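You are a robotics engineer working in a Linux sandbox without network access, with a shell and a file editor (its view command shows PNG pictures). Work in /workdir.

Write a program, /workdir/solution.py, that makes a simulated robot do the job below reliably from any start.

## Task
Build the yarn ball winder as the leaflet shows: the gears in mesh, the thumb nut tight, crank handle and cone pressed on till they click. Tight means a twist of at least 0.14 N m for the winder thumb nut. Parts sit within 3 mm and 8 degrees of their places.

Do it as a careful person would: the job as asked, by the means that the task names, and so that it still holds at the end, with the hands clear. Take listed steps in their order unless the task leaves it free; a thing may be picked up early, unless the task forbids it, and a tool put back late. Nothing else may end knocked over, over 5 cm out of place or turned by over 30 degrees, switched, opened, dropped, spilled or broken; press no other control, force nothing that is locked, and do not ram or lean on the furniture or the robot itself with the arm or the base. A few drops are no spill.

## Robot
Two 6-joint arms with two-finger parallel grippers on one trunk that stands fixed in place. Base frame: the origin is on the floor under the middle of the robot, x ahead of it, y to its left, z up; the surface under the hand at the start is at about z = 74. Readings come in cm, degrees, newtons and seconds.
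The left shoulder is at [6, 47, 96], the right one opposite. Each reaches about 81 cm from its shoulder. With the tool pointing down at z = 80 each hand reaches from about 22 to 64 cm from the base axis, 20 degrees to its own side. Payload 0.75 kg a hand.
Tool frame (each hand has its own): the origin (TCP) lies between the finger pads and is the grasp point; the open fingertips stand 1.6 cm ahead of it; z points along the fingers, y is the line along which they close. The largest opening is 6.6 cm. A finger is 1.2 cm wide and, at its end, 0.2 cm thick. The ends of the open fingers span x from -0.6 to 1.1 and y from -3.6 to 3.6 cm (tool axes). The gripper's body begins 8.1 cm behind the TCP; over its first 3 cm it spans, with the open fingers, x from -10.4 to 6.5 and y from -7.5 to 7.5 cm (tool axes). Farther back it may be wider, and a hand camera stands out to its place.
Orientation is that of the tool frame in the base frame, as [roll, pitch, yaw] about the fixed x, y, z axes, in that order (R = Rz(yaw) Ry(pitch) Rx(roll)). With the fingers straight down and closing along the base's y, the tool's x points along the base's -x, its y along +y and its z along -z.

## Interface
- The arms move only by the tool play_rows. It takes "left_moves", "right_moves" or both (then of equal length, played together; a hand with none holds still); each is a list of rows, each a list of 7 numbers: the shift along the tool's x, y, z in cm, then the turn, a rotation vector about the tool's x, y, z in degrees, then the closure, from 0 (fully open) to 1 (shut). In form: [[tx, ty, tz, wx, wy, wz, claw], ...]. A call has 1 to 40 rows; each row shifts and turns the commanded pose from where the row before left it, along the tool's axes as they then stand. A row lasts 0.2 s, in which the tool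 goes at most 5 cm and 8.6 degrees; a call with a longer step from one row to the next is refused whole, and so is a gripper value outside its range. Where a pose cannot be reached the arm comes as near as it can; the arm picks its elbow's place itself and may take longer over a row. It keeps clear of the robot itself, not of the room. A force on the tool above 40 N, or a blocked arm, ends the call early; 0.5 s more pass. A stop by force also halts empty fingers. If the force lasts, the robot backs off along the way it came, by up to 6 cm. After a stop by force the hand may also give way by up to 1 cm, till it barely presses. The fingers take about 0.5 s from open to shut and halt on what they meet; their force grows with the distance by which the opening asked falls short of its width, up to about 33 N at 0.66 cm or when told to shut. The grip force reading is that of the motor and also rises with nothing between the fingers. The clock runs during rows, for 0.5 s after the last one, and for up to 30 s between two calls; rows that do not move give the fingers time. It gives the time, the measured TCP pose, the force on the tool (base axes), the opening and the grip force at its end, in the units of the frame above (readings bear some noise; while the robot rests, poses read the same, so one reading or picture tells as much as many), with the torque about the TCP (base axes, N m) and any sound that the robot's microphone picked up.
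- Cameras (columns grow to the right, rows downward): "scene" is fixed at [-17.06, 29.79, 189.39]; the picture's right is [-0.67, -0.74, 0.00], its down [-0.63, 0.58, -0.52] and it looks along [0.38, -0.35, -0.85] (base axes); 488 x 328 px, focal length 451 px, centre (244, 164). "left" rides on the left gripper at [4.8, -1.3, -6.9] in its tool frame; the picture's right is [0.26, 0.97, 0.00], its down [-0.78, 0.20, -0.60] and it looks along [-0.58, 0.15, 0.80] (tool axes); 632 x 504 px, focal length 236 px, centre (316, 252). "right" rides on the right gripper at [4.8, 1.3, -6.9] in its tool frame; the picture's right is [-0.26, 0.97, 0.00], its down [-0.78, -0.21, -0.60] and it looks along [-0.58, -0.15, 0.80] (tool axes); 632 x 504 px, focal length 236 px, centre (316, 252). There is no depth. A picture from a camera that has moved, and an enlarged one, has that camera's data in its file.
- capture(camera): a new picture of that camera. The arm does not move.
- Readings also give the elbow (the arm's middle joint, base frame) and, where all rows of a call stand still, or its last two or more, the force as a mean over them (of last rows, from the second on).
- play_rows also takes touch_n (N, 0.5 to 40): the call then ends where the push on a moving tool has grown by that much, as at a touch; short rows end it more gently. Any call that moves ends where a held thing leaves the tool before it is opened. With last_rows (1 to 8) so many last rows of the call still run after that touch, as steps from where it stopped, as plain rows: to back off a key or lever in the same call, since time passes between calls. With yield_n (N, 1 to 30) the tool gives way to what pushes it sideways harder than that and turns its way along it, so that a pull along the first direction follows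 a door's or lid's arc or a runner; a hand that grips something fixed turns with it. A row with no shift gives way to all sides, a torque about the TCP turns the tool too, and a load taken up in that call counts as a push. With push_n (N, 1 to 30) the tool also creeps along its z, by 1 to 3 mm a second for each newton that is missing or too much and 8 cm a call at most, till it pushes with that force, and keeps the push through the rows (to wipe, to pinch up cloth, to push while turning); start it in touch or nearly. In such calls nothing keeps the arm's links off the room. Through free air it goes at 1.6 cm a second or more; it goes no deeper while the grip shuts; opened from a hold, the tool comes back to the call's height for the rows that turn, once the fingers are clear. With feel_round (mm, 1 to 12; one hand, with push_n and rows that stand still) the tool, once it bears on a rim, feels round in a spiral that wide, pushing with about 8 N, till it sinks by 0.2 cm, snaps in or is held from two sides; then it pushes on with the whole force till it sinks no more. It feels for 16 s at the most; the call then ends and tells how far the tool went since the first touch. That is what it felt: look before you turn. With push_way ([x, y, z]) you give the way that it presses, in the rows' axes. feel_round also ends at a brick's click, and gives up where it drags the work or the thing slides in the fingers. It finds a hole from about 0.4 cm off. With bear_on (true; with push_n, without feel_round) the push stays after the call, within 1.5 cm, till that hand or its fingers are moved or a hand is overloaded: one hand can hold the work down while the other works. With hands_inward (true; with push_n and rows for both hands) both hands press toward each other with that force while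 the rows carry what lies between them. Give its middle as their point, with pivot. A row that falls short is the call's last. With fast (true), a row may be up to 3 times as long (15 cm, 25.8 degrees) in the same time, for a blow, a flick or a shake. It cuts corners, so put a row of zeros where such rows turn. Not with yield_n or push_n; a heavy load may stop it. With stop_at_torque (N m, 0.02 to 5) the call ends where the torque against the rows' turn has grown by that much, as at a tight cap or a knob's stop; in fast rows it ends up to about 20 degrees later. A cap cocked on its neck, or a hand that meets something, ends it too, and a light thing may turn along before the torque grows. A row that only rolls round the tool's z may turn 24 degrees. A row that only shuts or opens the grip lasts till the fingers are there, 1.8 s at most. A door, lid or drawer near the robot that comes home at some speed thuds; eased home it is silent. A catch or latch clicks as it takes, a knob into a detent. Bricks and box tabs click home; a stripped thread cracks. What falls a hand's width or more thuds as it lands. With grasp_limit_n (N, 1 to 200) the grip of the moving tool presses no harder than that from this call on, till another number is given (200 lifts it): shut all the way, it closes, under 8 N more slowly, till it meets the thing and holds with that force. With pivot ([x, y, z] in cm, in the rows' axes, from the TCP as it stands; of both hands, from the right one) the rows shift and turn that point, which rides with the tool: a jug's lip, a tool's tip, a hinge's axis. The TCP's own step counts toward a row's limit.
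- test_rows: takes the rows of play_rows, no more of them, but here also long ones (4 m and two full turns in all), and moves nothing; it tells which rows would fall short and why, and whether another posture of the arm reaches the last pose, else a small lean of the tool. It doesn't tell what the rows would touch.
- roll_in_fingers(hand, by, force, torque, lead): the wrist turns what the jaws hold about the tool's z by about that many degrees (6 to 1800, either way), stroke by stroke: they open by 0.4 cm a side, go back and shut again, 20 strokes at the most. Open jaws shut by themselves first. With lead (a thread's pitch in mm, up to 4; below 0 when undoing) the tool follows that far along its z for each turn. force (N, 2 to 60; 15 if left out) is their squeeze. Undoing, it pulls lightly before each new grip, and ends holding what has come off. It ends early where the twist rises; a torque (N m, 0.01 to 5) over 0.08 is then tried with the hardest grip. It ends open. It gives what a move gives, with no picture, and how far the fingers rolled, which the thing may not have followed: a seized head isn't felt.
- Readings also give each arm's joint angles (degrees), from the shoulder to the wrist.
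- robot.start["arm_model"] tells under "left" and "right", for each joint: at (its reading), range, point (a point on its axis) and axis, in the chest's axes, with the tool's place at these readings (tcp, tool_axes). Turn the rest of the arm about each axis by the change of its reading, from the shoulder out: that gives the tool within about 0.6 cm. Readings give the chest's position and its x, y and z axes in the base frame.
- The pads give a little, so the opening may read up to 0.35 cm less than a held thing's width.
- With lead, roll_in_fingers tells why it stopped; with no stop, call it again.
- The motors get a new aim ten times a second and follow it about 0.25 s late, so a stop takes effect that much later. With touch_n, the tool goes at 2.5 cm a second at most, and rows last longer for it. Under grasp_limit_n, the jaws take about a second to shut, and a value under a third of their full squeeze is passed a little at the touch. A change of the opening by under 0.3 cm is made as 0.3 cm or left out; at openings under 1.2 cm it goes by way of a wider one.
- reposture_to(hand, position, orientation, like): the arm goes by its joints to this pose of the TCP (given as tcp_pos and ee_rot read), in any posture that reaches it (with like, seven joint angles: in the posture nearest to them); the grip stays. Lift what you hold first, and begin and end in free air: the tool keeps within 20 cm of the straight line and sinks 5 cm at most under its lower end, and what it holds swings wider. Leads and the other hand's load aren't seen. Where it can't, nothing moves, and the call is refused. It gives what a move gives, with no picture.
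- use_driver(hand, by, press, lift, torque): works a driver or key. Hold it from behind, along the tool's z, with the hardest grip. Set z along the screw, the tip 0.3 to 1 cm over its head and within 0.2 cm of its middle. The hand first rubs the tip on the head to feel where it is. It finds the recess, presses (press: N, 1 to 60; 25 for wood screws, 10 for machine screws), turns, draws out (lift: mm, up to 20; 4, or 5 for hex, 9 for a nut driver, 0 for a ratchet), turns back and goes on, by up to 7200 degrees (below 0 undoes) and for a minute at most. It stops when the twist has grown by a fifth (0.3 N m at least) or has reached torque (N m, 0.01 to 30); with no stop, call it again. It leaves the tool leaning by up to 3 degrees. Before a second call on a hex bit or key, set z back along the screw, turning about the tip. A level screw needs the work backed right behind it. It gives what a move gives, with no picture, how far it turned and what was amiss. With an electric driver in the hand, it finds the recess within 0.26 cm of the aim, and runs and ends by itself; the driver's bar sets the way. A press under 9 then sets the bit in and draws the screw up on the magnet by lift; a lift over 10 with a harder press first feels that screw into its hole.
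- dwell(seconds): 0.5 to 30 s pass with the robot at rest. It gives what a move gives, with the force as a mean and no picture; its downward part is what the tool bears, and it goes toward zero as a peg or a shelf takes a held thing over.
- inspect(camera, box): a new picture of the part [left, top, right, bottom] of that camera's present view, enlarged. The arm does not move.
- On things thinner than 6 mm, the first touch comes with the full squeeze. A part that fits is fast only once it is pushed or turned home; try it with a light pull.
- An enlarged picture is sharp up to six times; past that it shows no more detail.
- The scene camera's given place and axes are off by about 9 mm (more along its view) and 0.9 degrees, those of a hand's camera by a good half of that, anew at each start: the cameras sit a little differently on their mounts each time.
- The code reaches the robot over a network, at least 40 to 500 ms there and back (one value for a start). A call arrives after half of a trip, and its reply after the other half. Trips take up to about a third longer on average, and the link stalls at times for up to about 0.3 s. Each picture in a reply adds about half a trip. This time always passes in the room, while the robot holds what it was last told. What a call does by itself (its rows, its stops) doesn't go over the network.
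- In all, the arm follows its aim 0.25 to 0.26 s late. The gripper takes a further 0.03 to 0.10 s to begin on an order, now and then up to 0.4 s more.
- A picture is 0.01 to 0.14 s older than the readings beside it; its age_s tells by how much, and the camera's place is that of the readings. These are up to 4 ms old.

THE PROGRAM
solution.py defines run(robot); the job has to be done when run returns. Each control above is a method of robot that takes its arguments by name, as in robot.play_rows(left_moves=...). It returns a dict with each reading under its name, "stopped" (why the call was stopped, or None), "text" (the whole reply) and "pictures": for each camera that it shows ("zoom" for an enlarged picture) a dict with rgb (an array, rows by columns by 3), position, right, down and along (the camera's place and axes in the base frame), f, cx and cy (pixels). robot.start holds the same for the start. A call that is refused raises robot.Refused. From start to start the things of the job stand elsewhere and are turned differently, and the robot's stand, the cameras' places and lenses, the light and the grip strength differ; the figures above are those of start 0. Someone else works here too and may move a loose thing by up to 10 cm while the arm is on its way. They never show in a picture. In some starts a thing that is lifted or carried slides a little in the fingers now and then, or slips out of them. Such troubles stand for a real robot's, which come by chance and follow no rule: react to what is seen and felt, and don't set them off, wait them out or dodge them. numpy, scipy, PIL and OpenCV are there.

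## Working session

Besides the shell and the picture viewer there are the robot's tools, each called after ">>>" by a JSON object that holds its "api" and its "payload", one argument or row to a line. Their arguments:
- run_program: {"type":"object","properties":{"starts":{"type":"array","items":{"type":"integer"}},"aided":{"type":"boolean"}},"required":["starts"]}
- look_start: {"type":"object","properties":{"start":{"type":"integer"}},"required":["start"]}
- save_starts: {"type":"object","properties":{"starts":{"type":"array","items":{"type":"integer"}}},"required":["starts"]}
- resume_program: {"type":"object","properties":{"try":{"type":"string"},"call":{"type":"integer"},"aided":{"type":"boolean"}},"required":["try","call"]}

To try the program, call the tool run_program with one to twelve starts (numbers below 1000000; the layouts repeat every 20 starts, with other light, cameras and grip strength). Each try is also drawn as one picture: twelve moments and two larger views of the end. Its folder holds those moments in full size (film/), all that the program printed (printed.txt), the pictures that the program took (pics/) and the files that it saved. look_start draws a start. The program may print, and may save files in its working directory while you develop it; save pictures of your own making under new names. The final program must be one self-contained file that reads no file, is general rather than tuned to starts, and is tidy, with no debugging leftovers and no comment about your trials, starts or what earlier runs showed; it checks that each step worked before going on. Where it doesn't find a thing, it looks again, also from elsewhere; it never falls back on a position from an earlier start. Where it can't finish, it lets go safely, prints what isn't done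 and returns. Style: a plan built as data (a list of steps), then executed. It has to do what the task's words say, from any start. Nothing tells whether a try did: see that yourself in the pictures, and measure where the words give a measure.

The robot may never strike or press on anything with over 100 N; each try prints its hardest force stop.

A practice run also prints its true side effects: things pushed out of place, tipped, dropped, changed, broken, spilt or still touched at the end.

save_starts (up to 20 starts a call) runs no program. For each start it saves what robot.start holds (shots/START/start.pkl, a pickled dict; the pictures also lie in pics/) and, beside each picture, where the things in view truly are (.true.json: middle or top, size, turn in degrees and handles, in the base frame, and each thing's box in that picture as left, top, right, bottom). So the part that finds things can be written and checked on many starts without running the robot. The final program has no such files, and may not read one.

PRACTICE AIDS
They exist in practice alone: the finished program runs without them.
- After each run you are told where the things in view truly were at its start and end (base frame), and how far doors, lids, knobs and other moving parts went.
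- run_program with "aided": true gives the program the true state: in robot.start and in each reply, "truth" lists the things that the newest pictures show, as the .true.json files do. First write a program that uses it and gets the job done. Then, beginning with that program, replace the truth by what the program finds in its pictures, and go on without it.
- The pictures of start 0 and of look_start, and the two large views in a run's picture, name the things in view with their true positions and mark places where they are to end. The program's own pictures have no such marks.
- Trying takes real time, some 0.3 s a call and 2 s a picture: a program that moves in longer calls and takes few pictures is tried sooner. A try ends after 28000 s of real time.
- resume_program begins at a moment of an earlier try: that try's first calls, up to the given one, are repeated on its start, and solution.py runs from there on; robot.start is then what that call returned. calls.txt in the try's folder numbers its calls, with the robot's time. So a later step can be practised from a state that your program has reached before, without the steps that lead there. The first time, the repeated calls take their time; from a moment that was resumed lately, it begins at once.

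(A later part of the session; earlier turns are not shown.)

View /workdir/v/m.png

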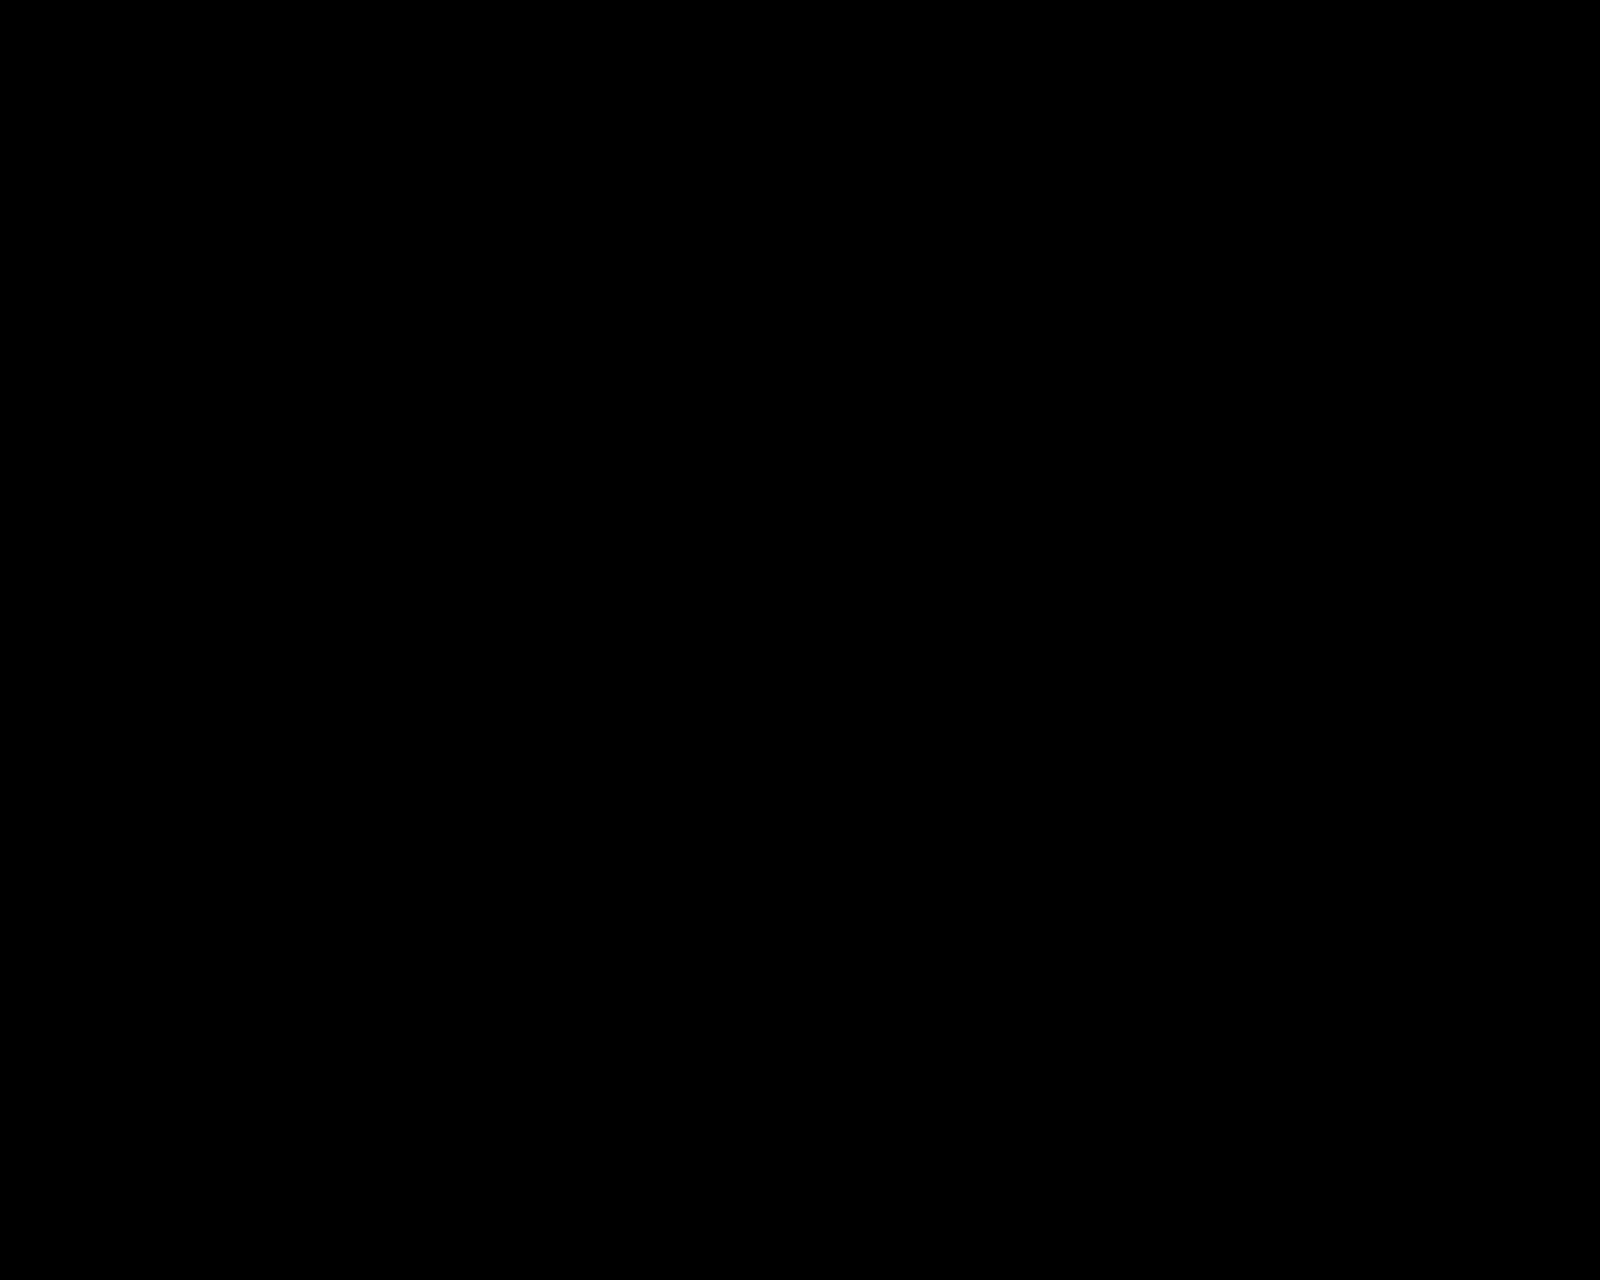

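```bash
cd /workdir && cmp solution.py final_v3.py && echo same; ls runs/043_start114 | head; ls runs/043_start114/pics | grep png | sed -n '1,400p' | tr '\n' ' ' | head -c 6000; echo; sed -n '270,345p' runs/043_start114/calls.txt | cut -c1-200
```

```text
same
calls.txt
film
film.png
pics
printed.txt
solution.py
000_left.png 000_right.png 000_scene.png 006_zoom.png 007_zoom.png 008_zoom.png 011_zoom.png 012_zoom.png 013_zoom.png 015_zoom.png 016_zoom.png 018_zoom.png 020_zoom.png 021_zoom.png 024_zoom.png 025_zoom.png 029_zoom.png 030_zoom.png 031_zoom.png 033_zoom.png 034_zoom.png 035_zoom.png 039_zoom.png 042_zoom.png 045_zoom.png 047_zoom.png 050_zoom.png 053_zoom.png 056_zoom.png 061_zoom.png 064_zoom.png 066_zoom.png 069_zoom.png 071_zoom.png 074_zoom.png 080_zoom.png 083_zoom.png 087_zoom.png 090_zoom.png 097_zoom.png 1000_zoom.png 1023_zoom.png 1024_zoom.png 103_zoom.png 1046_zoom.png 1047_zoom.png 105_zoom.png 1068_zoom.png 1069_zoom.png 1089_zoom.png 1090_zoom.png 1110_zoom.png 1111_zoom.png 111_zoom.png 1132_zoom.png 1133_zoom.png 113_zoom.png 114_zoom.png 1153_zoom.png 1154_zoom.png 1175_zoom.png 1176_zoom.png 1197_zoom.png 1198_zoom.png 119_zoom.png 120_zoom.png 1218_zoom.png 1219_zoom.png 122_zoom.png 123_zoom.png 1242_zoom.png 1243_zoom.png 1246_zoom.png 1247_zoom.png 1269_zoom.png 1270_zoom.png 128_zoom.png 1290_zoom.png 1291_zoom.png 129_zoom.png 1312_zoom.png 1313_zoom.png 1333_zoom.png 1334_zoom.png 1354_zoom.png 1355_zoom.png 135_zoom.png 1375_zoom.png 1376_zoom.png 137_zoom.png 1398_zoom.png 1399_zoom.png 1419_zoom.png 141_zoom.png 1420_zoom.png 1441_zoom.png 1442_zoom.png 144_zoom.png 1464_zoom.png 1465_zoom.png 1487_zoom.png 1488_zoom.png 1508_zoom.png 1509_zoom.png 1531_zoom.png 1532_zoom.png 1535_zoom.png 1536_zoom.png 153_zoom.png 1558_zoom.png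 1559_zoom.png 1579_zoom.png 1580_zoom.png 159_zoom.png 1600_zoom.png 1601_zoom.png 161_zoom.png 1622_zoom.png 1623_zoom.png 1643_zoom.png 1644_zoom.png 1664_zoom.png 1665_zoom.png 166_zoom.png 1685_zoom.png 1686_zoom.png 168_zoom.png 169_zoom.png 1707_zoom.png 1708_zoom.png 172_zoom.png 1730_zoom.png 1731_zoom.png 173_zoom.png 1751_zoom.png 1752_zoom.png 176_zoom.png 1772_zoom.png 1773_zoom.png 177_zoom.png 1794_zoom.png 1795_zoom.png 1815_zoom.png 1816_zoom.png 1819_zoom.png 181_zoom.png 1820_zoom.png 182_zoom.png 1842_zoom.png 1843_zoom.png 1863_zoom.png 1864_zoom.png 187_zoom.png 1886_zoom.png 1887_zoom.png 1907_zoom.png 1908_zoom.png 190_zoom.png 1928_zoom.png 1929_zoom.png 194_zoom.png 1951_zoom.png 1952_zoom.png 1973_zoom.png 1974_zoom.png 1996_zoom.png 1997_zoom.png 2018_zoom.png 2019_zoom.png 2041_zoom.png 2042_zoom.png 205_zoom.png 2062_zoom.png 2063_zoom.png 2084_zoom.png 2085_zoom.png 208_zoom.png 2105_zoom.png 2106_zoom.png 2109_zoom.png 2110_zoom.png 2132_zoom.png 2133_zoom.png 213_zoom.png 2153_zoom.png 2154_zoom.png 215_zoom.png 2177_zoom.png 2178_zoom.png 219_zoom.png 2201_zoom.png 2202_zoom.png 221_zoom.png 2224_zoom.png 2225_zoom.png 222_zoom.png 2245_zoom.png 2246_zoom.png 2267_zoom.png 2268_zoom.png 2288_zoom.png 2289_zoom.png 228_zoom.png 229_zoom.png 2310_zoom.png 2311_zoom.png 231_zoom.png 232_zoom.png 2331_zoom.png 2332_zoom.png 2354_zoom.png 2355_zoom.png 2375_zoom.png 2376_zoom.png 238_zoom.png 2398_zoom.png 2399_zoom.png 239_zoom.png 2402_zoom.png 2403_zoom.png 2426_zoom.png 2427_zoom.png 2450_zoom.png 2451_zoom.png 245_zoom.png 246_zoom.png 2472_zoom.png 2473_zoom.png 248_zoom.png 2494_zoom.png 2495_zoom.png 249_zoom.png 2515_zoom.png 2516_zoom.png 2537_zoom.png 2538_zoom.png 253_zoom.png 254_zoom.png 2558_zoom.png 2559_zoom.png 2581_zoom.png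 2582_zoom.png 2602_zoom.png 2603_zoom.png 260_zoom.png 2623_zoom.png 2624_zoom.png 262_zoom.png 2646_zoom.png 2647_zoom.png 2669_zoom.png 266_zoom.png 2670_zoom.png 268_zoom.png 2690_zoom.png 2691_zoom.png 2694_zoom.png 2695_zoom.png 269_zoom.png 2718_zoom.png 2719_zoom.png 2740_zoom.png 2741_zoom.png 274_zoom.png 275_zoom.png 2761_zoom.png 2762_zoom.png 2782_zoom.png 2783_zoom.png 278_zoom.png 279_zoom.png 2803_zoom.png 2804_zoom.png 281_zoom.png 2824_zoom.png 2825_zoom.png 282_zoom.png 2846_zoom.png 2847_zoom.png 2867_zoom.png 2868_zoom.png 286_zoom.png 287_zoom.png 2888_zoom.png 2889_zoom.png 2909_zoom.png 2910_zoom.png 292_zoom.png 2932_zoom.png 2933_zoom.png 294_zoom.png 2954_zoom.png 2955_zoom.png 2977_zoom.png 2978_zoom.png 298_zoom.png 300_zoom.png 307_zoom.png 311_zoom.png 313_zoom.png 319_zoom.png 330_zoom.png 333_zoom.png 338_zoom.png 340_zoom.png 344_zoom.png 346_zoom.png 347_zoom.png 351_zoom.png 352_zoom.png 355_zoom.png 356_zoom.png 361_zoom.png 362_zoom.png 386_zoom.png 387_zoom.png 408_zoom.png 409_zoom.png 431_zoom.png 432_zoom.png 454_zoom.png 455_zoom.png 476_zoom.png 477_zoom.png 497_zoom.png 498_zoom.png 519_zoom.png 520_zoom.png 542_zoom.png 543_zoom.png 564_zoom.png 565_zoom.png 586_zoom.png 587_zoom.png 610_zoom.png 611_zoom.png 634_zoom.png 635_zoom.png 655_zoom.png 656_zoom.png 660_zoom.png 661_zoom.png 683_zoom.png 684_zoom.png 705_zoom.png 706_zoom.png 726_zoom.png 727_zoom.png 750_zoom.png 751_zoom.png 772_zoom.png 773_zoom.png 793_zoom.png 794_zoom.png 815_zoom.png 816_zoom.png 838_zoom.png 839_zoom.png 861_zoom.png 862_zoom.png 883_zoom.png 884_zoom.png 905_zoom.png 906_zoom.png 926_zoom.png 927_zoom.png 948_zoom.png 949_zoom.png 952_zoom.png 953_zoom.png 978_zoom.png 979_zoom.png 999_zoom.png 
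270 578.0 s play_rows
271 579.4 s play_rows
272 579.6 s inspect
273 582.3 s play_rows
274 582.5 s inspect
275 585.2 s play_rows
276 586.5 s play_rows
277 587.9 s play_rows
278 589.3 s play_rows
279 591.5 s play_rows
280 591.8 s inspect
281 594.7 s play_rows
282 595.7 s reposture_to
283 596.6 s reposture_to
284 597.8 s play_rows
285 599.0 s play_rows
286 600.8 s play_rows
287 604.8 s play_rows
288 611.4 s play_rows
289 612.8 s play_rows
290 613.0 s inspect
291 619.2 s play_rows
292 620.4 s play_rows
293 620.6 s inspect
294 629.2 s play_rows
295 630.5 s play_rows
296 631.9 s play_rows
297 632.2 s inspect
298 634.6 s play_rows
299 634.9 s inspect
300 637.3 s play_rows
301 638.7 s play_rows
302 640.9 s play_rows
303 641.1 s inspect
304 646.5 s play_rows
305 646.8 s inspect
306 647.4 s inspect
307 649.6 s play_rows
308 651.0 s play_rows
309 652.3 s play_rows
310 652.6 s inspect
311 653.2 s inspect
312 655.4 s play_rows
313 658.8 s play_rows
314 659.1 s inspect
315 659.7 s inspect
316 661.5 s play_rows
317 662.9 s play_rows
318 666.9 s play_rows
319 667.2 s inspect
320 667.6 s inspect
321 677.4 s play_rows
322 680.8 s play_rows
323 681.9 s play_rows
324 684.1 s play_rows
325 685.5 s play_rows
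326 686.9 s play_rows
327 688.2 s play_rows
328 689.6 s play_rows
329 691.0 s play_rows
330 692.4 s play_rows
331 693.7 s play_rows
332 695.1 s play_rows
333 696.5 s play_rows
334 697.8 s play_rows
335 699.2 s play_rows
336 700.6 s play_rows
337 702.0 s play_rows
338 703.3 s play_rows
339 704.7 s play_rows
340 716.1 s play_rows
341 718.5 s play_rows
342 722.3 s play_rows
343 722.6 s inspect
344 723.0 s inspect
345 725.3 s play_rows
```

```bash
cd /workdir && wc -l m/*.py && cat m/k_fastening.py && head -c 3000 runs/043_start114/printed.txt
```

```text
   118 m/a_geometry.py
   238 m/b_shapes.py
   192 m/c_arm.py
   162 m/d_vision.py
   132 m/e_things.py
   275 m/f_finding.py
   142 m/g_bench.py
   182 m/h_looking.py
   386 m/i_planning.py
   349 m/j_handling.py
    91 m/k_fastening.py
    52 m/l_steps.py
    50 m/w_plan.py
  2369 total


# ---------------------------------------------------------------- fastening

NUT_OPENING = 3.8
NUT_TORQUE = 0.28
ROLL_STIFFNESS = 0.15 / DEG


def over_nut(arm, nut, roll):
    """The upright tool pose in which the wrist, at this roll, turns about the nut's axis."""
    tool = frame(rot_y(np.pi), nut.pose[:3, 3] + 2.05 * UP)
    return tool @ frame(rot_z(roll - arm.joints_at(tool)[5]))


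def clear_stroke(bench, nut):
    """The first and last roll of the longest stroke in which the hand touches nothing."""
    rolls = np.arange(-150, 151, 10) * DEG
    clear = bench.room(np.array([over_nut(bench.arm, nut, roll) for roll in rolls]), hand_points(NUT_OPENING),
                       [nut, *bench.named(LARGE_GEAR.name)]) > 0.3
    stretches = np.split(np.arange(len(rolls)), np.flatnonzero(np.diff(clear)) + 1)
    longest = max(stretches, key=lambda stretch: clear[stretch].sum())
    return rolls[longest[0]], rolls[longest[-1]]


def holds_torque(arm):
    """Turns on, a little at a time; returns whether the twist rises well above that of a tight nut."""
    for _ in range(14):
        arm.roll(2.5 * DEG, 1.3 * DEG)
        by_lag = (arm.order[5] - arm.joints[5]) * ROLL_STIFFNESS
        by_motor = arm.reply[arm.side + "_ft_torque"][2]
        note("torque", by_lag, by_motor, arm.joints[5] / DEG)
        if min(by_lag, by_motor) > 0.7 * NUT_TORQUE and by_lag + by_motor > 2 * NUT_TORQUE:
            return True
    return False


def screw_down(bench, nut):
    """Runs the nut down its thread stroke by stroke, and tightens it."""
    arm, height, stopped = bench.arm, nut.local[2, 3] - nut.seat.place[2], False
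    first, last = clear_stroke(bench, nut)
    for _ in range(int(9 * 2 * np.pi / (last - first + 0.1)) + 3):
        tool = over_nut(arm, nut, first)
        if np.linalg.norm((arm.pose - tool)[:3, 3]) > 1:
            bench.travel(arm, backed(tool, 3))
            arm.grip(NUT_OPENING)
        arm.settle(tool, within=0.1, tries=3, step=0.6)
        arm.grip(0)
        if abs(arm.opening - 2.7) > 0.4:
            raise Setback("the fingers have missed the thumb nut")
        if height > nut.seat.catch - 0.15:
            arm.glide(shifted(arm.pose, -0.15 * UP))
        tight = (stopped or height < 0.05) and holds_torque(arm)
        stopped = not tight and arm.roll(last - arm.joints[5], 8 * DEG, stop_at_torque=0.1)
        note("stroke", height, tight, stopped, arm.joints[5] / DEG, arm.opening)
        arm.grip(NUT_OPENING)
        if stopped:
            arm.anchor()
        if tight:
            return withdraw(bench)
        arm.roll(first - arm.joints[5], 22 * DEG)
        height = height_over_seat(bench, nut)
    raise Setback("the thumb nut does not come tight")


def has_clicked(bench):
    return any(word in arm.heard for arm in bench.arms for word in ("snap", "click"))


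def press_home(bench, part):
    """Presses on top of the part with the shut fingertips, harder and harder, till it clicks."""
    cost, arm, hand = fingertip_way(bench, part, [top_of(part) + 3 * UP], [top_of(part) - 0.3 * UP], 32)
    if not np.isfinite(cost):
        raise Setback(f"no hand can press on the {part.name}")
    bench.travel(arm, shifted(hand, top_of(part) + 3 * UP))
    height_over_seat(bench, part)
    bench.travel(arm, shifted(hand, top_of(part) + 3 * UP))
    arm.grip(0)
    arm.settle(shifted(hand, top_of(part) + 0.5 * UP), FINGERTIP, within=0.1, tries=3)
    arm.glide(shifted(hand, top_of(part) - 0.2 * UP), step=0.2)
    for force in (8, 12, 15, 18, 21, 24, 27, 30, 30):
        arm.push(force)
        off = apply(arm.pose, FINGERTIP) - top_of(part)
        note("push", force, off, arm.heard, arm.reply["stopped"])
        if has_clicked(bench) or arm.reply["stopped"] or off[2] < -1.2:
            break
    arm.anchor()
    arm.glide(shifted(hand, top_of(part) + 5 * UP), step=0.6)
    arm.grip(4)
    if not has_clicked(bench):
        raise Setback(f"the {part.name} has not clicked")
large gear on the threaded axle: the right arm stopped in row 7 (right hand): the held thing left the tool; the commanded pose is now the measured one
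thumb nut screwed on tight: the right arm stopped in row 6 (right hand): the held thing left the tool; the commanded pose is now the measured one
thumb nut screwed on tight: the thumb nut does not come tight
thumb nut screwed on tight: the thumb nut does not come tight
thumb nut screwed on tight: the thumb nut does not come tight
thumb nut screwed on tight: the thumb nut does not come tight
thumb nut screwed on tight: the thumb nut does not come tight
thumb nut screwed on tight: the thumb nut does not come tight
thumb nut screwed on tight: the thumb nut does not come tight
thumb nut screwed on tight: the thumb nut does not come tight
thumb nut screwed on tight: the thumb nut does not come tight
Not done: thumb nut screwed on tight; crank handle pressed on to the large gear's pin; cone pressed on to the small gear; yarn guide in its slot
```

```bash
cd /workdir && cat > mont2.py <<'EOF'
import sys, os, cv2, numpy as np
run = sys.argv[1]; nums = [int(a) for a in sys.argv[2:]]
tiles = []
for n in nums:
    p = f"{run}/pics/{n:03d}_zoom.png"
    im = cv2.imread(p)
    if im is None: continue
    h, w = im.shape[:2]; s = 480 / max(h, w)
    im = cv2.resize(im, (int(w*s), int(h*s)), interpolation=cv2.INTER_AREA)
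    t = np.zeros((400, 480, 3), np.uint8); t[:min(400, im.shape[0]), :im.shape[1]] = im[:400]
    cv2.putText(t, str(n), (5, 22), 0, 0.8, (0, 255, 255), 2)
    tiles.append(t)
while len(tiles) % 4: tiles.append(np.zeros((400, 480, 3), np.uint8))
cv2.imwrite("v/m.png", np.vstack([np.hstack(tiles[i:i+4]) for i in range(0, len(tiles), 4)]))
EOF
python mont2.py runs/043_start114 307 311 313 319 330 333 338 340 344 346 347 351 352 355 361 362; cat m/j_handling.py
```

```text
# ---------------------------------------------------------------- measuring close up

SEEN, FAINTLY_SEEN = 0.36, 0.28
BETWEEN_PADS = np.array([[x, 0, z] for x in (-0.4, 0.2, 0.9) for z in np.arange(-1.4, 1.7, 0.5)])
NUT_COLLAR = Shape().lathe([(0.7, 0.05), (0.7, 1.2)], outline=0).ring(0.76, 0)


def turned(part, turns):
    """The part's pose turned about its middle by each of the rotation vectors (degrees)."""
    return [twist(np.r_[0, 0, 0, turn * DEG], part.middle) @ part.pose for turn in turns]


def spins_of(part):
    """The turns about its own axis (degrees) by which a toothed part may have crept."""
    return (0, -4, 4, 8) if part.kind in TOOTHED else (0,)


def best_fit(views, kind, starts, weight, screens):
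    """The best fit from any of the starts; one that is reversed from the first has to be clearly better."""
    fits = [fit(views, kind.shape, start, weight, screens, slack=0.3) for start in starts]
    best = max(fits, key=lambda found: found.score + 0.04 * found.pose[:3, 2] @ starts[0][:3, 2])
    return best._replace(pose=best_twin(views, kind, best.pose, screens, loyalty=3))


def spun(kind, pose):
    """The pose, turned about its own axis over the pitch of the thing's teeth."""
    return [pose @ frame(rot_z(spin - kind.spins[2])) for spin in kind.spins] if kind in TOOTHED else [pose]


def by_collar(view, pose, screens):
    """The nut's pose or its reverse, by whether the face that the camera sees has the faint collar."""
    facing = unit(view.eye - pose[:3, 3]) @ pose[:3, 2]
    collar_seen = pose if facing < 0 else end_for_end(NUT, pose)
    agreement = agreement_in(view, NUT_COLLAR, collar_seen, screens, faint=0.1)
    if abs(facing) < 0.5 or len(agreement) < 16 or 0.2 < agreement.mean() < 0.35:
        return pose
    return pose if (facing < 0) == (agreement.mean() > 0.3) else end_for_end(NUT, pose)


def measure_loose(bench, part, reach):
    """Measures a part that should lie within reach of its known place, though perhaps the other way round."""
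    kind, view, screens = part.kind, look(bench.arm, surroundings(part, reach)), bench.others(part)
    lies = abs(part.pose[2, 2]) < 0.7
    headings = range(-12, 13, 4) if lies or kind is GUIDE else [0]
    poses = [pose for other in turned(part, np.outer(headings, UP)) for pose in spun(kind, other)]
    starts = [part.pose] + search(view, part.shape, poses, reach, screens)[:3]
    if kind is CRANK and lies:
        starts += search(view, part.shape, [end_for_end(kind, pose) for pose in poses], reach, screens)[:2]
    found = best_fit([view], kind, starts, rest_weight(kind, part.pose, 0.4), screens)
    note("loose", part, found)
    if found.score < SEEN:
        bench.lose(part)
        raise Setback(f"the {part.name} is not where it was")
    pose = by_collar(view, found.pose, screens) if kind is NUT else found.pose
    part.put(levelled(kind, surfaced(view, kind, pose)))


def measure_held(bench):
    """Measures how the part sits in the fingers, where it may have slid or swung; returns the view."""
    arm, part = bench.arm, bench.arm.held
    view, closing = look(arm, surroundings(part, 1.3)), arm.pose[:3, 1]
    across, askew = np.cross(part.pose[:3, 2], closing), np.arcsin(part.pose[:3, 2] @ closing) / DEG
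    straighter = np.linspace(0, -askew, int(abs(askew) / 6) + 1) if abs(askew) < 60 else [0]
    against_pads = np.r_[0, 0, 0, across] / (0.7 * DEG if abs(askew) < 6 else 4 * DEG)
    fits = []
    for swings, reach, enough in ((range(-18, 19, 6), 0.8, 0.5), (range(-64, 65, 8), 1.8, 0)):
        turns = [swing * closing + angle * unit(across) for swing in swings for angle in straighter]
        poses = [pose @ frame(rot_z(spin * DEG)) for pose in turned(part, turns) for spin in spins_of(part)]
        starts = [part.pose] + [pose for pose in search(view, part.shape, poses, reach, level=False)
                                if part.shape.distance(apply(invert(pose) @ arm.pose, BETWEEN_PADS)).min() < 0.1][:3]
        fits.append(best_fit([view], part.kind, starts, spread(0.3, 5) + np.outer(against_pads, against_pads),
                             bench.others(part)))
        if fits[-1].score > enough:
            break
    found = fits[-1] if fits[-1].score > fits[0].score + 0.08 else fits[0]
    note("held", part, found)
    if found.score > FAINTLY_SEEN:
        part.put(found.pose, arm)
    return view


def measure_winder(bench, close_view):
    """Measures how the gears on the base are turned, and then the base together with them."""
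    base, whole = bench.base, base_shape()
    views = [look(bench.arm, surroundings(base, 0.5)), close_view]
    gears = [thing for thing in bench.things if thing.fitted and thing.kind in (LARGE_GEAR, SMALL_GEAR)]
    for gear in gears:
        riders = [thing for thing in bench.things if thing.carrier is gear and thing.kind is CRANK]
        shape = Shape().add(gear.shape, frame())
        for rider in riders:
            shape.add(rider.shape, rider.local)
        found = best_fit(views, gear.kind._replace(shape=shape), spun(gear.kind, gear.pose),
                         spread(0.15, (0.3, 0.3, 5)), bench.others(gear, *riders))
        note("gear", gear, found)
        if found.score > SEEN and found.count > 30:
            gear.local = frame(rot_z(heading_of(invert(base.pose) @ found.pose)), gear.local[:3, 3])
        whole.add(gear.shape, gear.local)
    found = fit(views, whole, base.pose, spread(0.15, 0.3), bench.others(base, *gears), bench.home, slack=0.3)
    note("base", base, found)
    base.put(found.pose)


def put_on_seat(bench, part, height):
    """Notes that the part stands on the axis of its seat at that height."""
    host = bench.named(part.seat.host)[0]
    turn = rot_z(heading_of(invert(host.pose) @ part.pose))
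    part.put(host.pose @ frame(turn, part.seat.place + height * UP), host)


def height_over_seat(bench, part):
    """Measures how far above its place a part on the winder is, from elsewhere if need be."""
    arm, seat, screens = bench.arm, part.seat, bench.others(part)
    put_on_seat(bench, part, seat.catch)
    for vantage in [None, *varied(arm, vantages(bench, arm, part.middle, 18), 2)]:
        if vantage is not None:
            bench.travel(arm, vantage)
        view = look(arm, surroundings(part, 1.5))
        measure_winder(bench, view)
        starts = [part.pose @ frame(rot_z(spin * DEG), (0, 0, height - seat.catch))
                  for height in np.arange(0, seat.depth, 0.1) for spin in spins_of(part)]
        starts.sort(key=lambda pose: -agreement_in(view, part.shape, pose, screens).sum())
        found = best_fit([view], part.kind, starts[:5], spread((0.05, 0.05, 0.5), (1, 1, 5)), screens)
        height = found.pose[2, 3] - part.pose[2, 3] + seat.catch
        note("over", part, found, height)
        if found.score > SEEN and height > -0.35:
            part.put(found.pose)
            put_on_seat(bench, part, height)
            return height
    bench.lose(part)
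    raise Setback(f"the {part.name} does not sit on the winder as it should")


# ---------------------------------------------------------------- taking and leaving parts

EMPTY = 0.7
HOPS = [0.06 * np.sqrt(n) * rot_z(2.4 * n)[0] for n in (0, 0, *range(1, 15))]


def take(bench, move):
    """Closes in on the part, looking again on the way, grips it and lifts it free."""
    arm, part = move.arm, move.part
    planned = part.pose @ move.grasp
    part.tried.append(planned)
    bench.travel(arm, backed(planned, STAND_OFFS[0]))
    arm.grip(move.opening)
    for stand_off, reach in zip(STAND_OFFS, (1.5, 0.6)):
        arm.settle(backed(part.pose @ move.grasp, stand_off), within=0.3)
        measure_loose(bench, part, reach)
        drift = difference(part.pose @ move.grasp, planned, planned[:3, 3])
        if np.linalg.norm(drift[:3]) > 1.2 or np.linalg.norm(drift[3:]) > 12 * DEG:
            raise Setback(f"the {part.name} lies otherwise than it did")
    tool = part.pose @ move.grasp
    arm.settle(tool, within=0.12, tries=3, step=0.6)
    note("arrive", arm.pose[:3, 3] - tool[:3, 3])
    if np.linalg.norm((arm.pose - tool)[:3, 3]) > 0.7:
        raise Setback(f"the fingers are held up near the {part.name}")
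    arm.grip(0)
    note("grip", arm.opening, move.width)
    if not max(move.width - 0.6, EMPTY) < arm.opening < move.opening - 0.25:
        raise Setback(f"the fingers have missed the {part.name}")
    part.put(part.pose, arm)
    arm.held, part.tried = part, []
    lift_free(bench)
    measure_held(bench)


def lift_free(bench):
    arm, part = bench.arm, bench.arm.held
    shift = way_out(bench, arm, part, arm.pose, moving_points(round(arm.opening, 1), part, part.local))
    if shift.any():
        note("way out", part, shift)
        arm.settle(shifted(arm.pose, shift + 0.4 * UP), within=0.2, tries=2, step=0.4)
    arm.glide(shifted(arm.pose, UP * (lift_of(part) + 0.5)), step=0.4, must=True)
    part.seat = None


def bring(arm, pose, **how):
    """Settles the hand so that the part which it holds has this pose."""
    arm.settle(pose @ invert(arm.held.local), arm.held.local[:3, 3], **how)


def let_go(arm, opening):
    arm.follow([arm.joints])
    arm.held.put(arm.held.pose)
    arm.held = None
    arm.grip(opening)


def withdraw(bench):
    """Draws the hand back along its fingers: by 4 cm, or further where that is free. If it is backed up, it rises."""
    arm = bench.arm
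    tools = np.array([backed(arm.pose, by) for by in (4, 6, 8)] + [shifted(arm.pose, 4 * UP)])
    room = bench.room(tools, hand_points(round(arm.opening, 1)))
    free = (room > 0) & (joint_room(joints_for(arm.shoulder, tools)) > 0)
    backed_up = room[0] < min(room[-1], 0) - 0.5
    arm.glide(tools[-1 if backed_up else np.cumprod(free[1:3]).sum()], step=0.6, must=True)


def set_down(bench, move):
    """Puts the held part on the table."""
    arm, part = move.arm, move.part
    above = shifted(move.goal, UP * rise_at(None))
    bench.travel(arm, above @ invert(part.local))
    measure_held(bench)
    bring(arm, above, within=0.2)
    arm.glide(shifted(move.goal, -0.3 * UP) @ invert(part.local), step=0.25)
    note("down", part.pose[:3, 3] - move.goal[:3, 3], difference(part.pose, move.goal, part.middle)[3:] / DEG)
    let_go(arm, move.opening)
    part.put(move.goal)
    part.halts, part.misses = part.halts + 1, 0
    withdraw(bench)
    if rest_near(part.kind, move.goal) is None:
        bench.lose(part)
    else:
        measure_loose(bench, part, 1.0)


def seated_pose(bench, move):
    """Of the poses that the part may have on its seat, the one nearest to the move's goal."""
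    return max(seated_poses(bench, move.seat), key=lambda pose: np.trace(pose[:3, :3].T @ move.goal[:3, :3]))


def goal_in_view(bench, move):
    """Measures the held part and the winder in the same picture; returns the seated pose."""
    measure_winder(bench, measure_held(bench))
    return seated_pose(bench, move)


def line_up(bench, move, aside):
    """Holds the part just above the way in to its seat, but for aside; returns the pose that it then aims at."""
    arm, part = move.arm, move.part
    for _ in range(4):
        goal = shifted(goal_in_view(bench, move), aside)
        above = shifted(goal, UP * rise_at(move.seat))
        miss = difference(above, part.pose, part.pose[:3, 3])
        note("miss", miss[:3], miss[3:] / DEG)
        if np.linalg.norm(miss[:3]) < 0.35 and np.linalg.norm(miss[3:]) < 1.5 * DEG:
            break
        if np.linalg.norm(miss[3:]) > 15 * DEG:
            raise Setback(f"the {part.name} has swung in the fingers")
        bring(arm, above, within=0.08, step=0.5)
    bring(arm, shifted(goal, UP * (move.seat.depth + 0.35)), within=0.08, tries=3, step=0.2)
    if np.linalg.norm((part.pose - goal)[:2, 3]) > 1:
        raise Setback(f"the {part.name} does not come over its place")
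    note("lined", part.pose[:3, 3] - goal[:3, 3])
    return goal


def lower(bench, move, goal, height, step):
    """Lowers the held part to that height over the goal; returns the height at which it is then seen."""
    arm, part = move.arm, move.part
    arm.glide(shifted(goal, UP * height) @ invert(part.local), step)
    goal = goal_in_view(bench, move)
    note("lower", height, part.pose[:3, 3] - goal[:3, 3], difference(part.pose, goal, goal[:3, 3])[3:] / DEG, arm.reply[arm.side + "_wrist_force"])
    return part.pose[2, 3] - goal[2, 3]


def insert(bench, move):
    """Finds the way in, in hops; lowers the part as far as it slides by itself, and lets go of it."""
    arm, part, seat = move.arm, move.part, move.seat
    travel = seat.depth - seat.catch
    part.seat = seat
    bench.travel(arm, shifted(move.goal, UP * rise_at(seat)) @ invert(part.local))
    part.misses += 1
    for either in bench.arms:
        either.heard = ""
    for hop in HOPS:
        goal = line_up(bench, move, hop)
        if lower(bench, move, goal, seat.depth - 0.65, 0.1) < seat.depth - min(0.26, 0.4 * travel):
            break
        arm.glide(shifted(arm.pose, UP * HOVER), step=0.3)
    else:
        raise Setback(f"the {part.name} does not find its way in")
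    if travel > 0.65 and lower(bench, move, seated_pose(bench, move), seat.catch - 0.2, 0.2) > seat.depth - 0.7:
        raise Setback(f"the {part.name} does not slide on")
    let_go(arm, move.opening)
    withdraw(bench)


def perform(bench, move):
    """Does the next half of a move: the taking, or, with the part in hand, the leaving."""
    note("move", move.part, move.arm.side, "held" if move.arm.held else "take", "seat" if move.seat else "table", round(lean_of(move.part.pose @ move.grasp)), round(lean_of(move.goal @ move.grasp)), float(move.cost), float(move.opening), move.part.middle, move.goal[:3, 3], round(tilt_of(move.goal) / DEG))
    if move.arm.held is None:
        take(bench, move)
    elif move.seat:
        insert(bench, move)
    else:
        set_down(bench, move)


def shove(bench, part, arm, start, end):
    """Makes sure that the part is still there, lowers the shut fingertips beside it, and pushes it along the table."""
    bench.travel(arm, shifted(start, 6 * UP))
    measure_loose(bench, part, 0.6)
    arm.grip(0)
    arm.settle(shifted(start, UP), FINGERTIP, within=0.1, tries=3)
    for tool in (start, end, shifted((start + end) / 2, 3 * UP)):
        arm.glide(tool, step=0.2)
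        note("drag", apply(arm.pose, FINGERTIP) - apply(tool, FINGERTIP), arm.reply[arm.side + "_wrist_force"])


def dislodge(bench, parts):
    """Has parts that no hand can take sought anew. One that was seen there before is first pushed aside."""
    for part in parts:
        way = bench.times_in_vain(part) and way_to_shove(bench, part)
        if way:
            shove(bench, part, *way)
        bench.lose(part)


def put_on(bench, kind, seat):
    """Sees to it that a part of this kind stands on the seat, as far down as it slides by itself; returns it."""
    for _ in range(12):
        if bench.lost or not bench.loose(kind):
            seek_missing(bench)
        parts = bench.loose(kind)
        if not parts:
            raise Setback(f"the {kind.name} is nowhere to be seen")
        for part in parts:
            if part.seat is seat and height_over_seat(bench, part) < seat.catch + 0.3:
                return part
        move = choose_move(bench, parts, seat)
        if move is None:
            dislodge(bench, [] if bench.arm.held else parts)
            raise Setback(f"there is no way to move the {kind.name}")
        perform(bench, move)
    raise Setback(f"the {kind.name} does not get to its place")


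def recover(bench):
    """Gets the hand free after a setback. It keeps a part that it still holds."""
    arm, part = bench.arm, bench.arm.held
    arm.anchor()
    low = arm.pose[2, 3] < HIGH_FLOOR + 5
    if part:
        if part.seat and np.linalg.norm((part.middle - seat_place(bench, part.seat))[:2]) > 3:
            part.seat = None
        arm.grip(0)
        if arm.opening > EMPTY:
            return lift_free(bench) if low or part.seat else None
        let_go(arm, 3)
        if not part.seat:
            bench.lose(part)
    elif arm.claw == 1:
        arm.grip(arm.opening + 1)
    if low:
        withdraw(bench)
```

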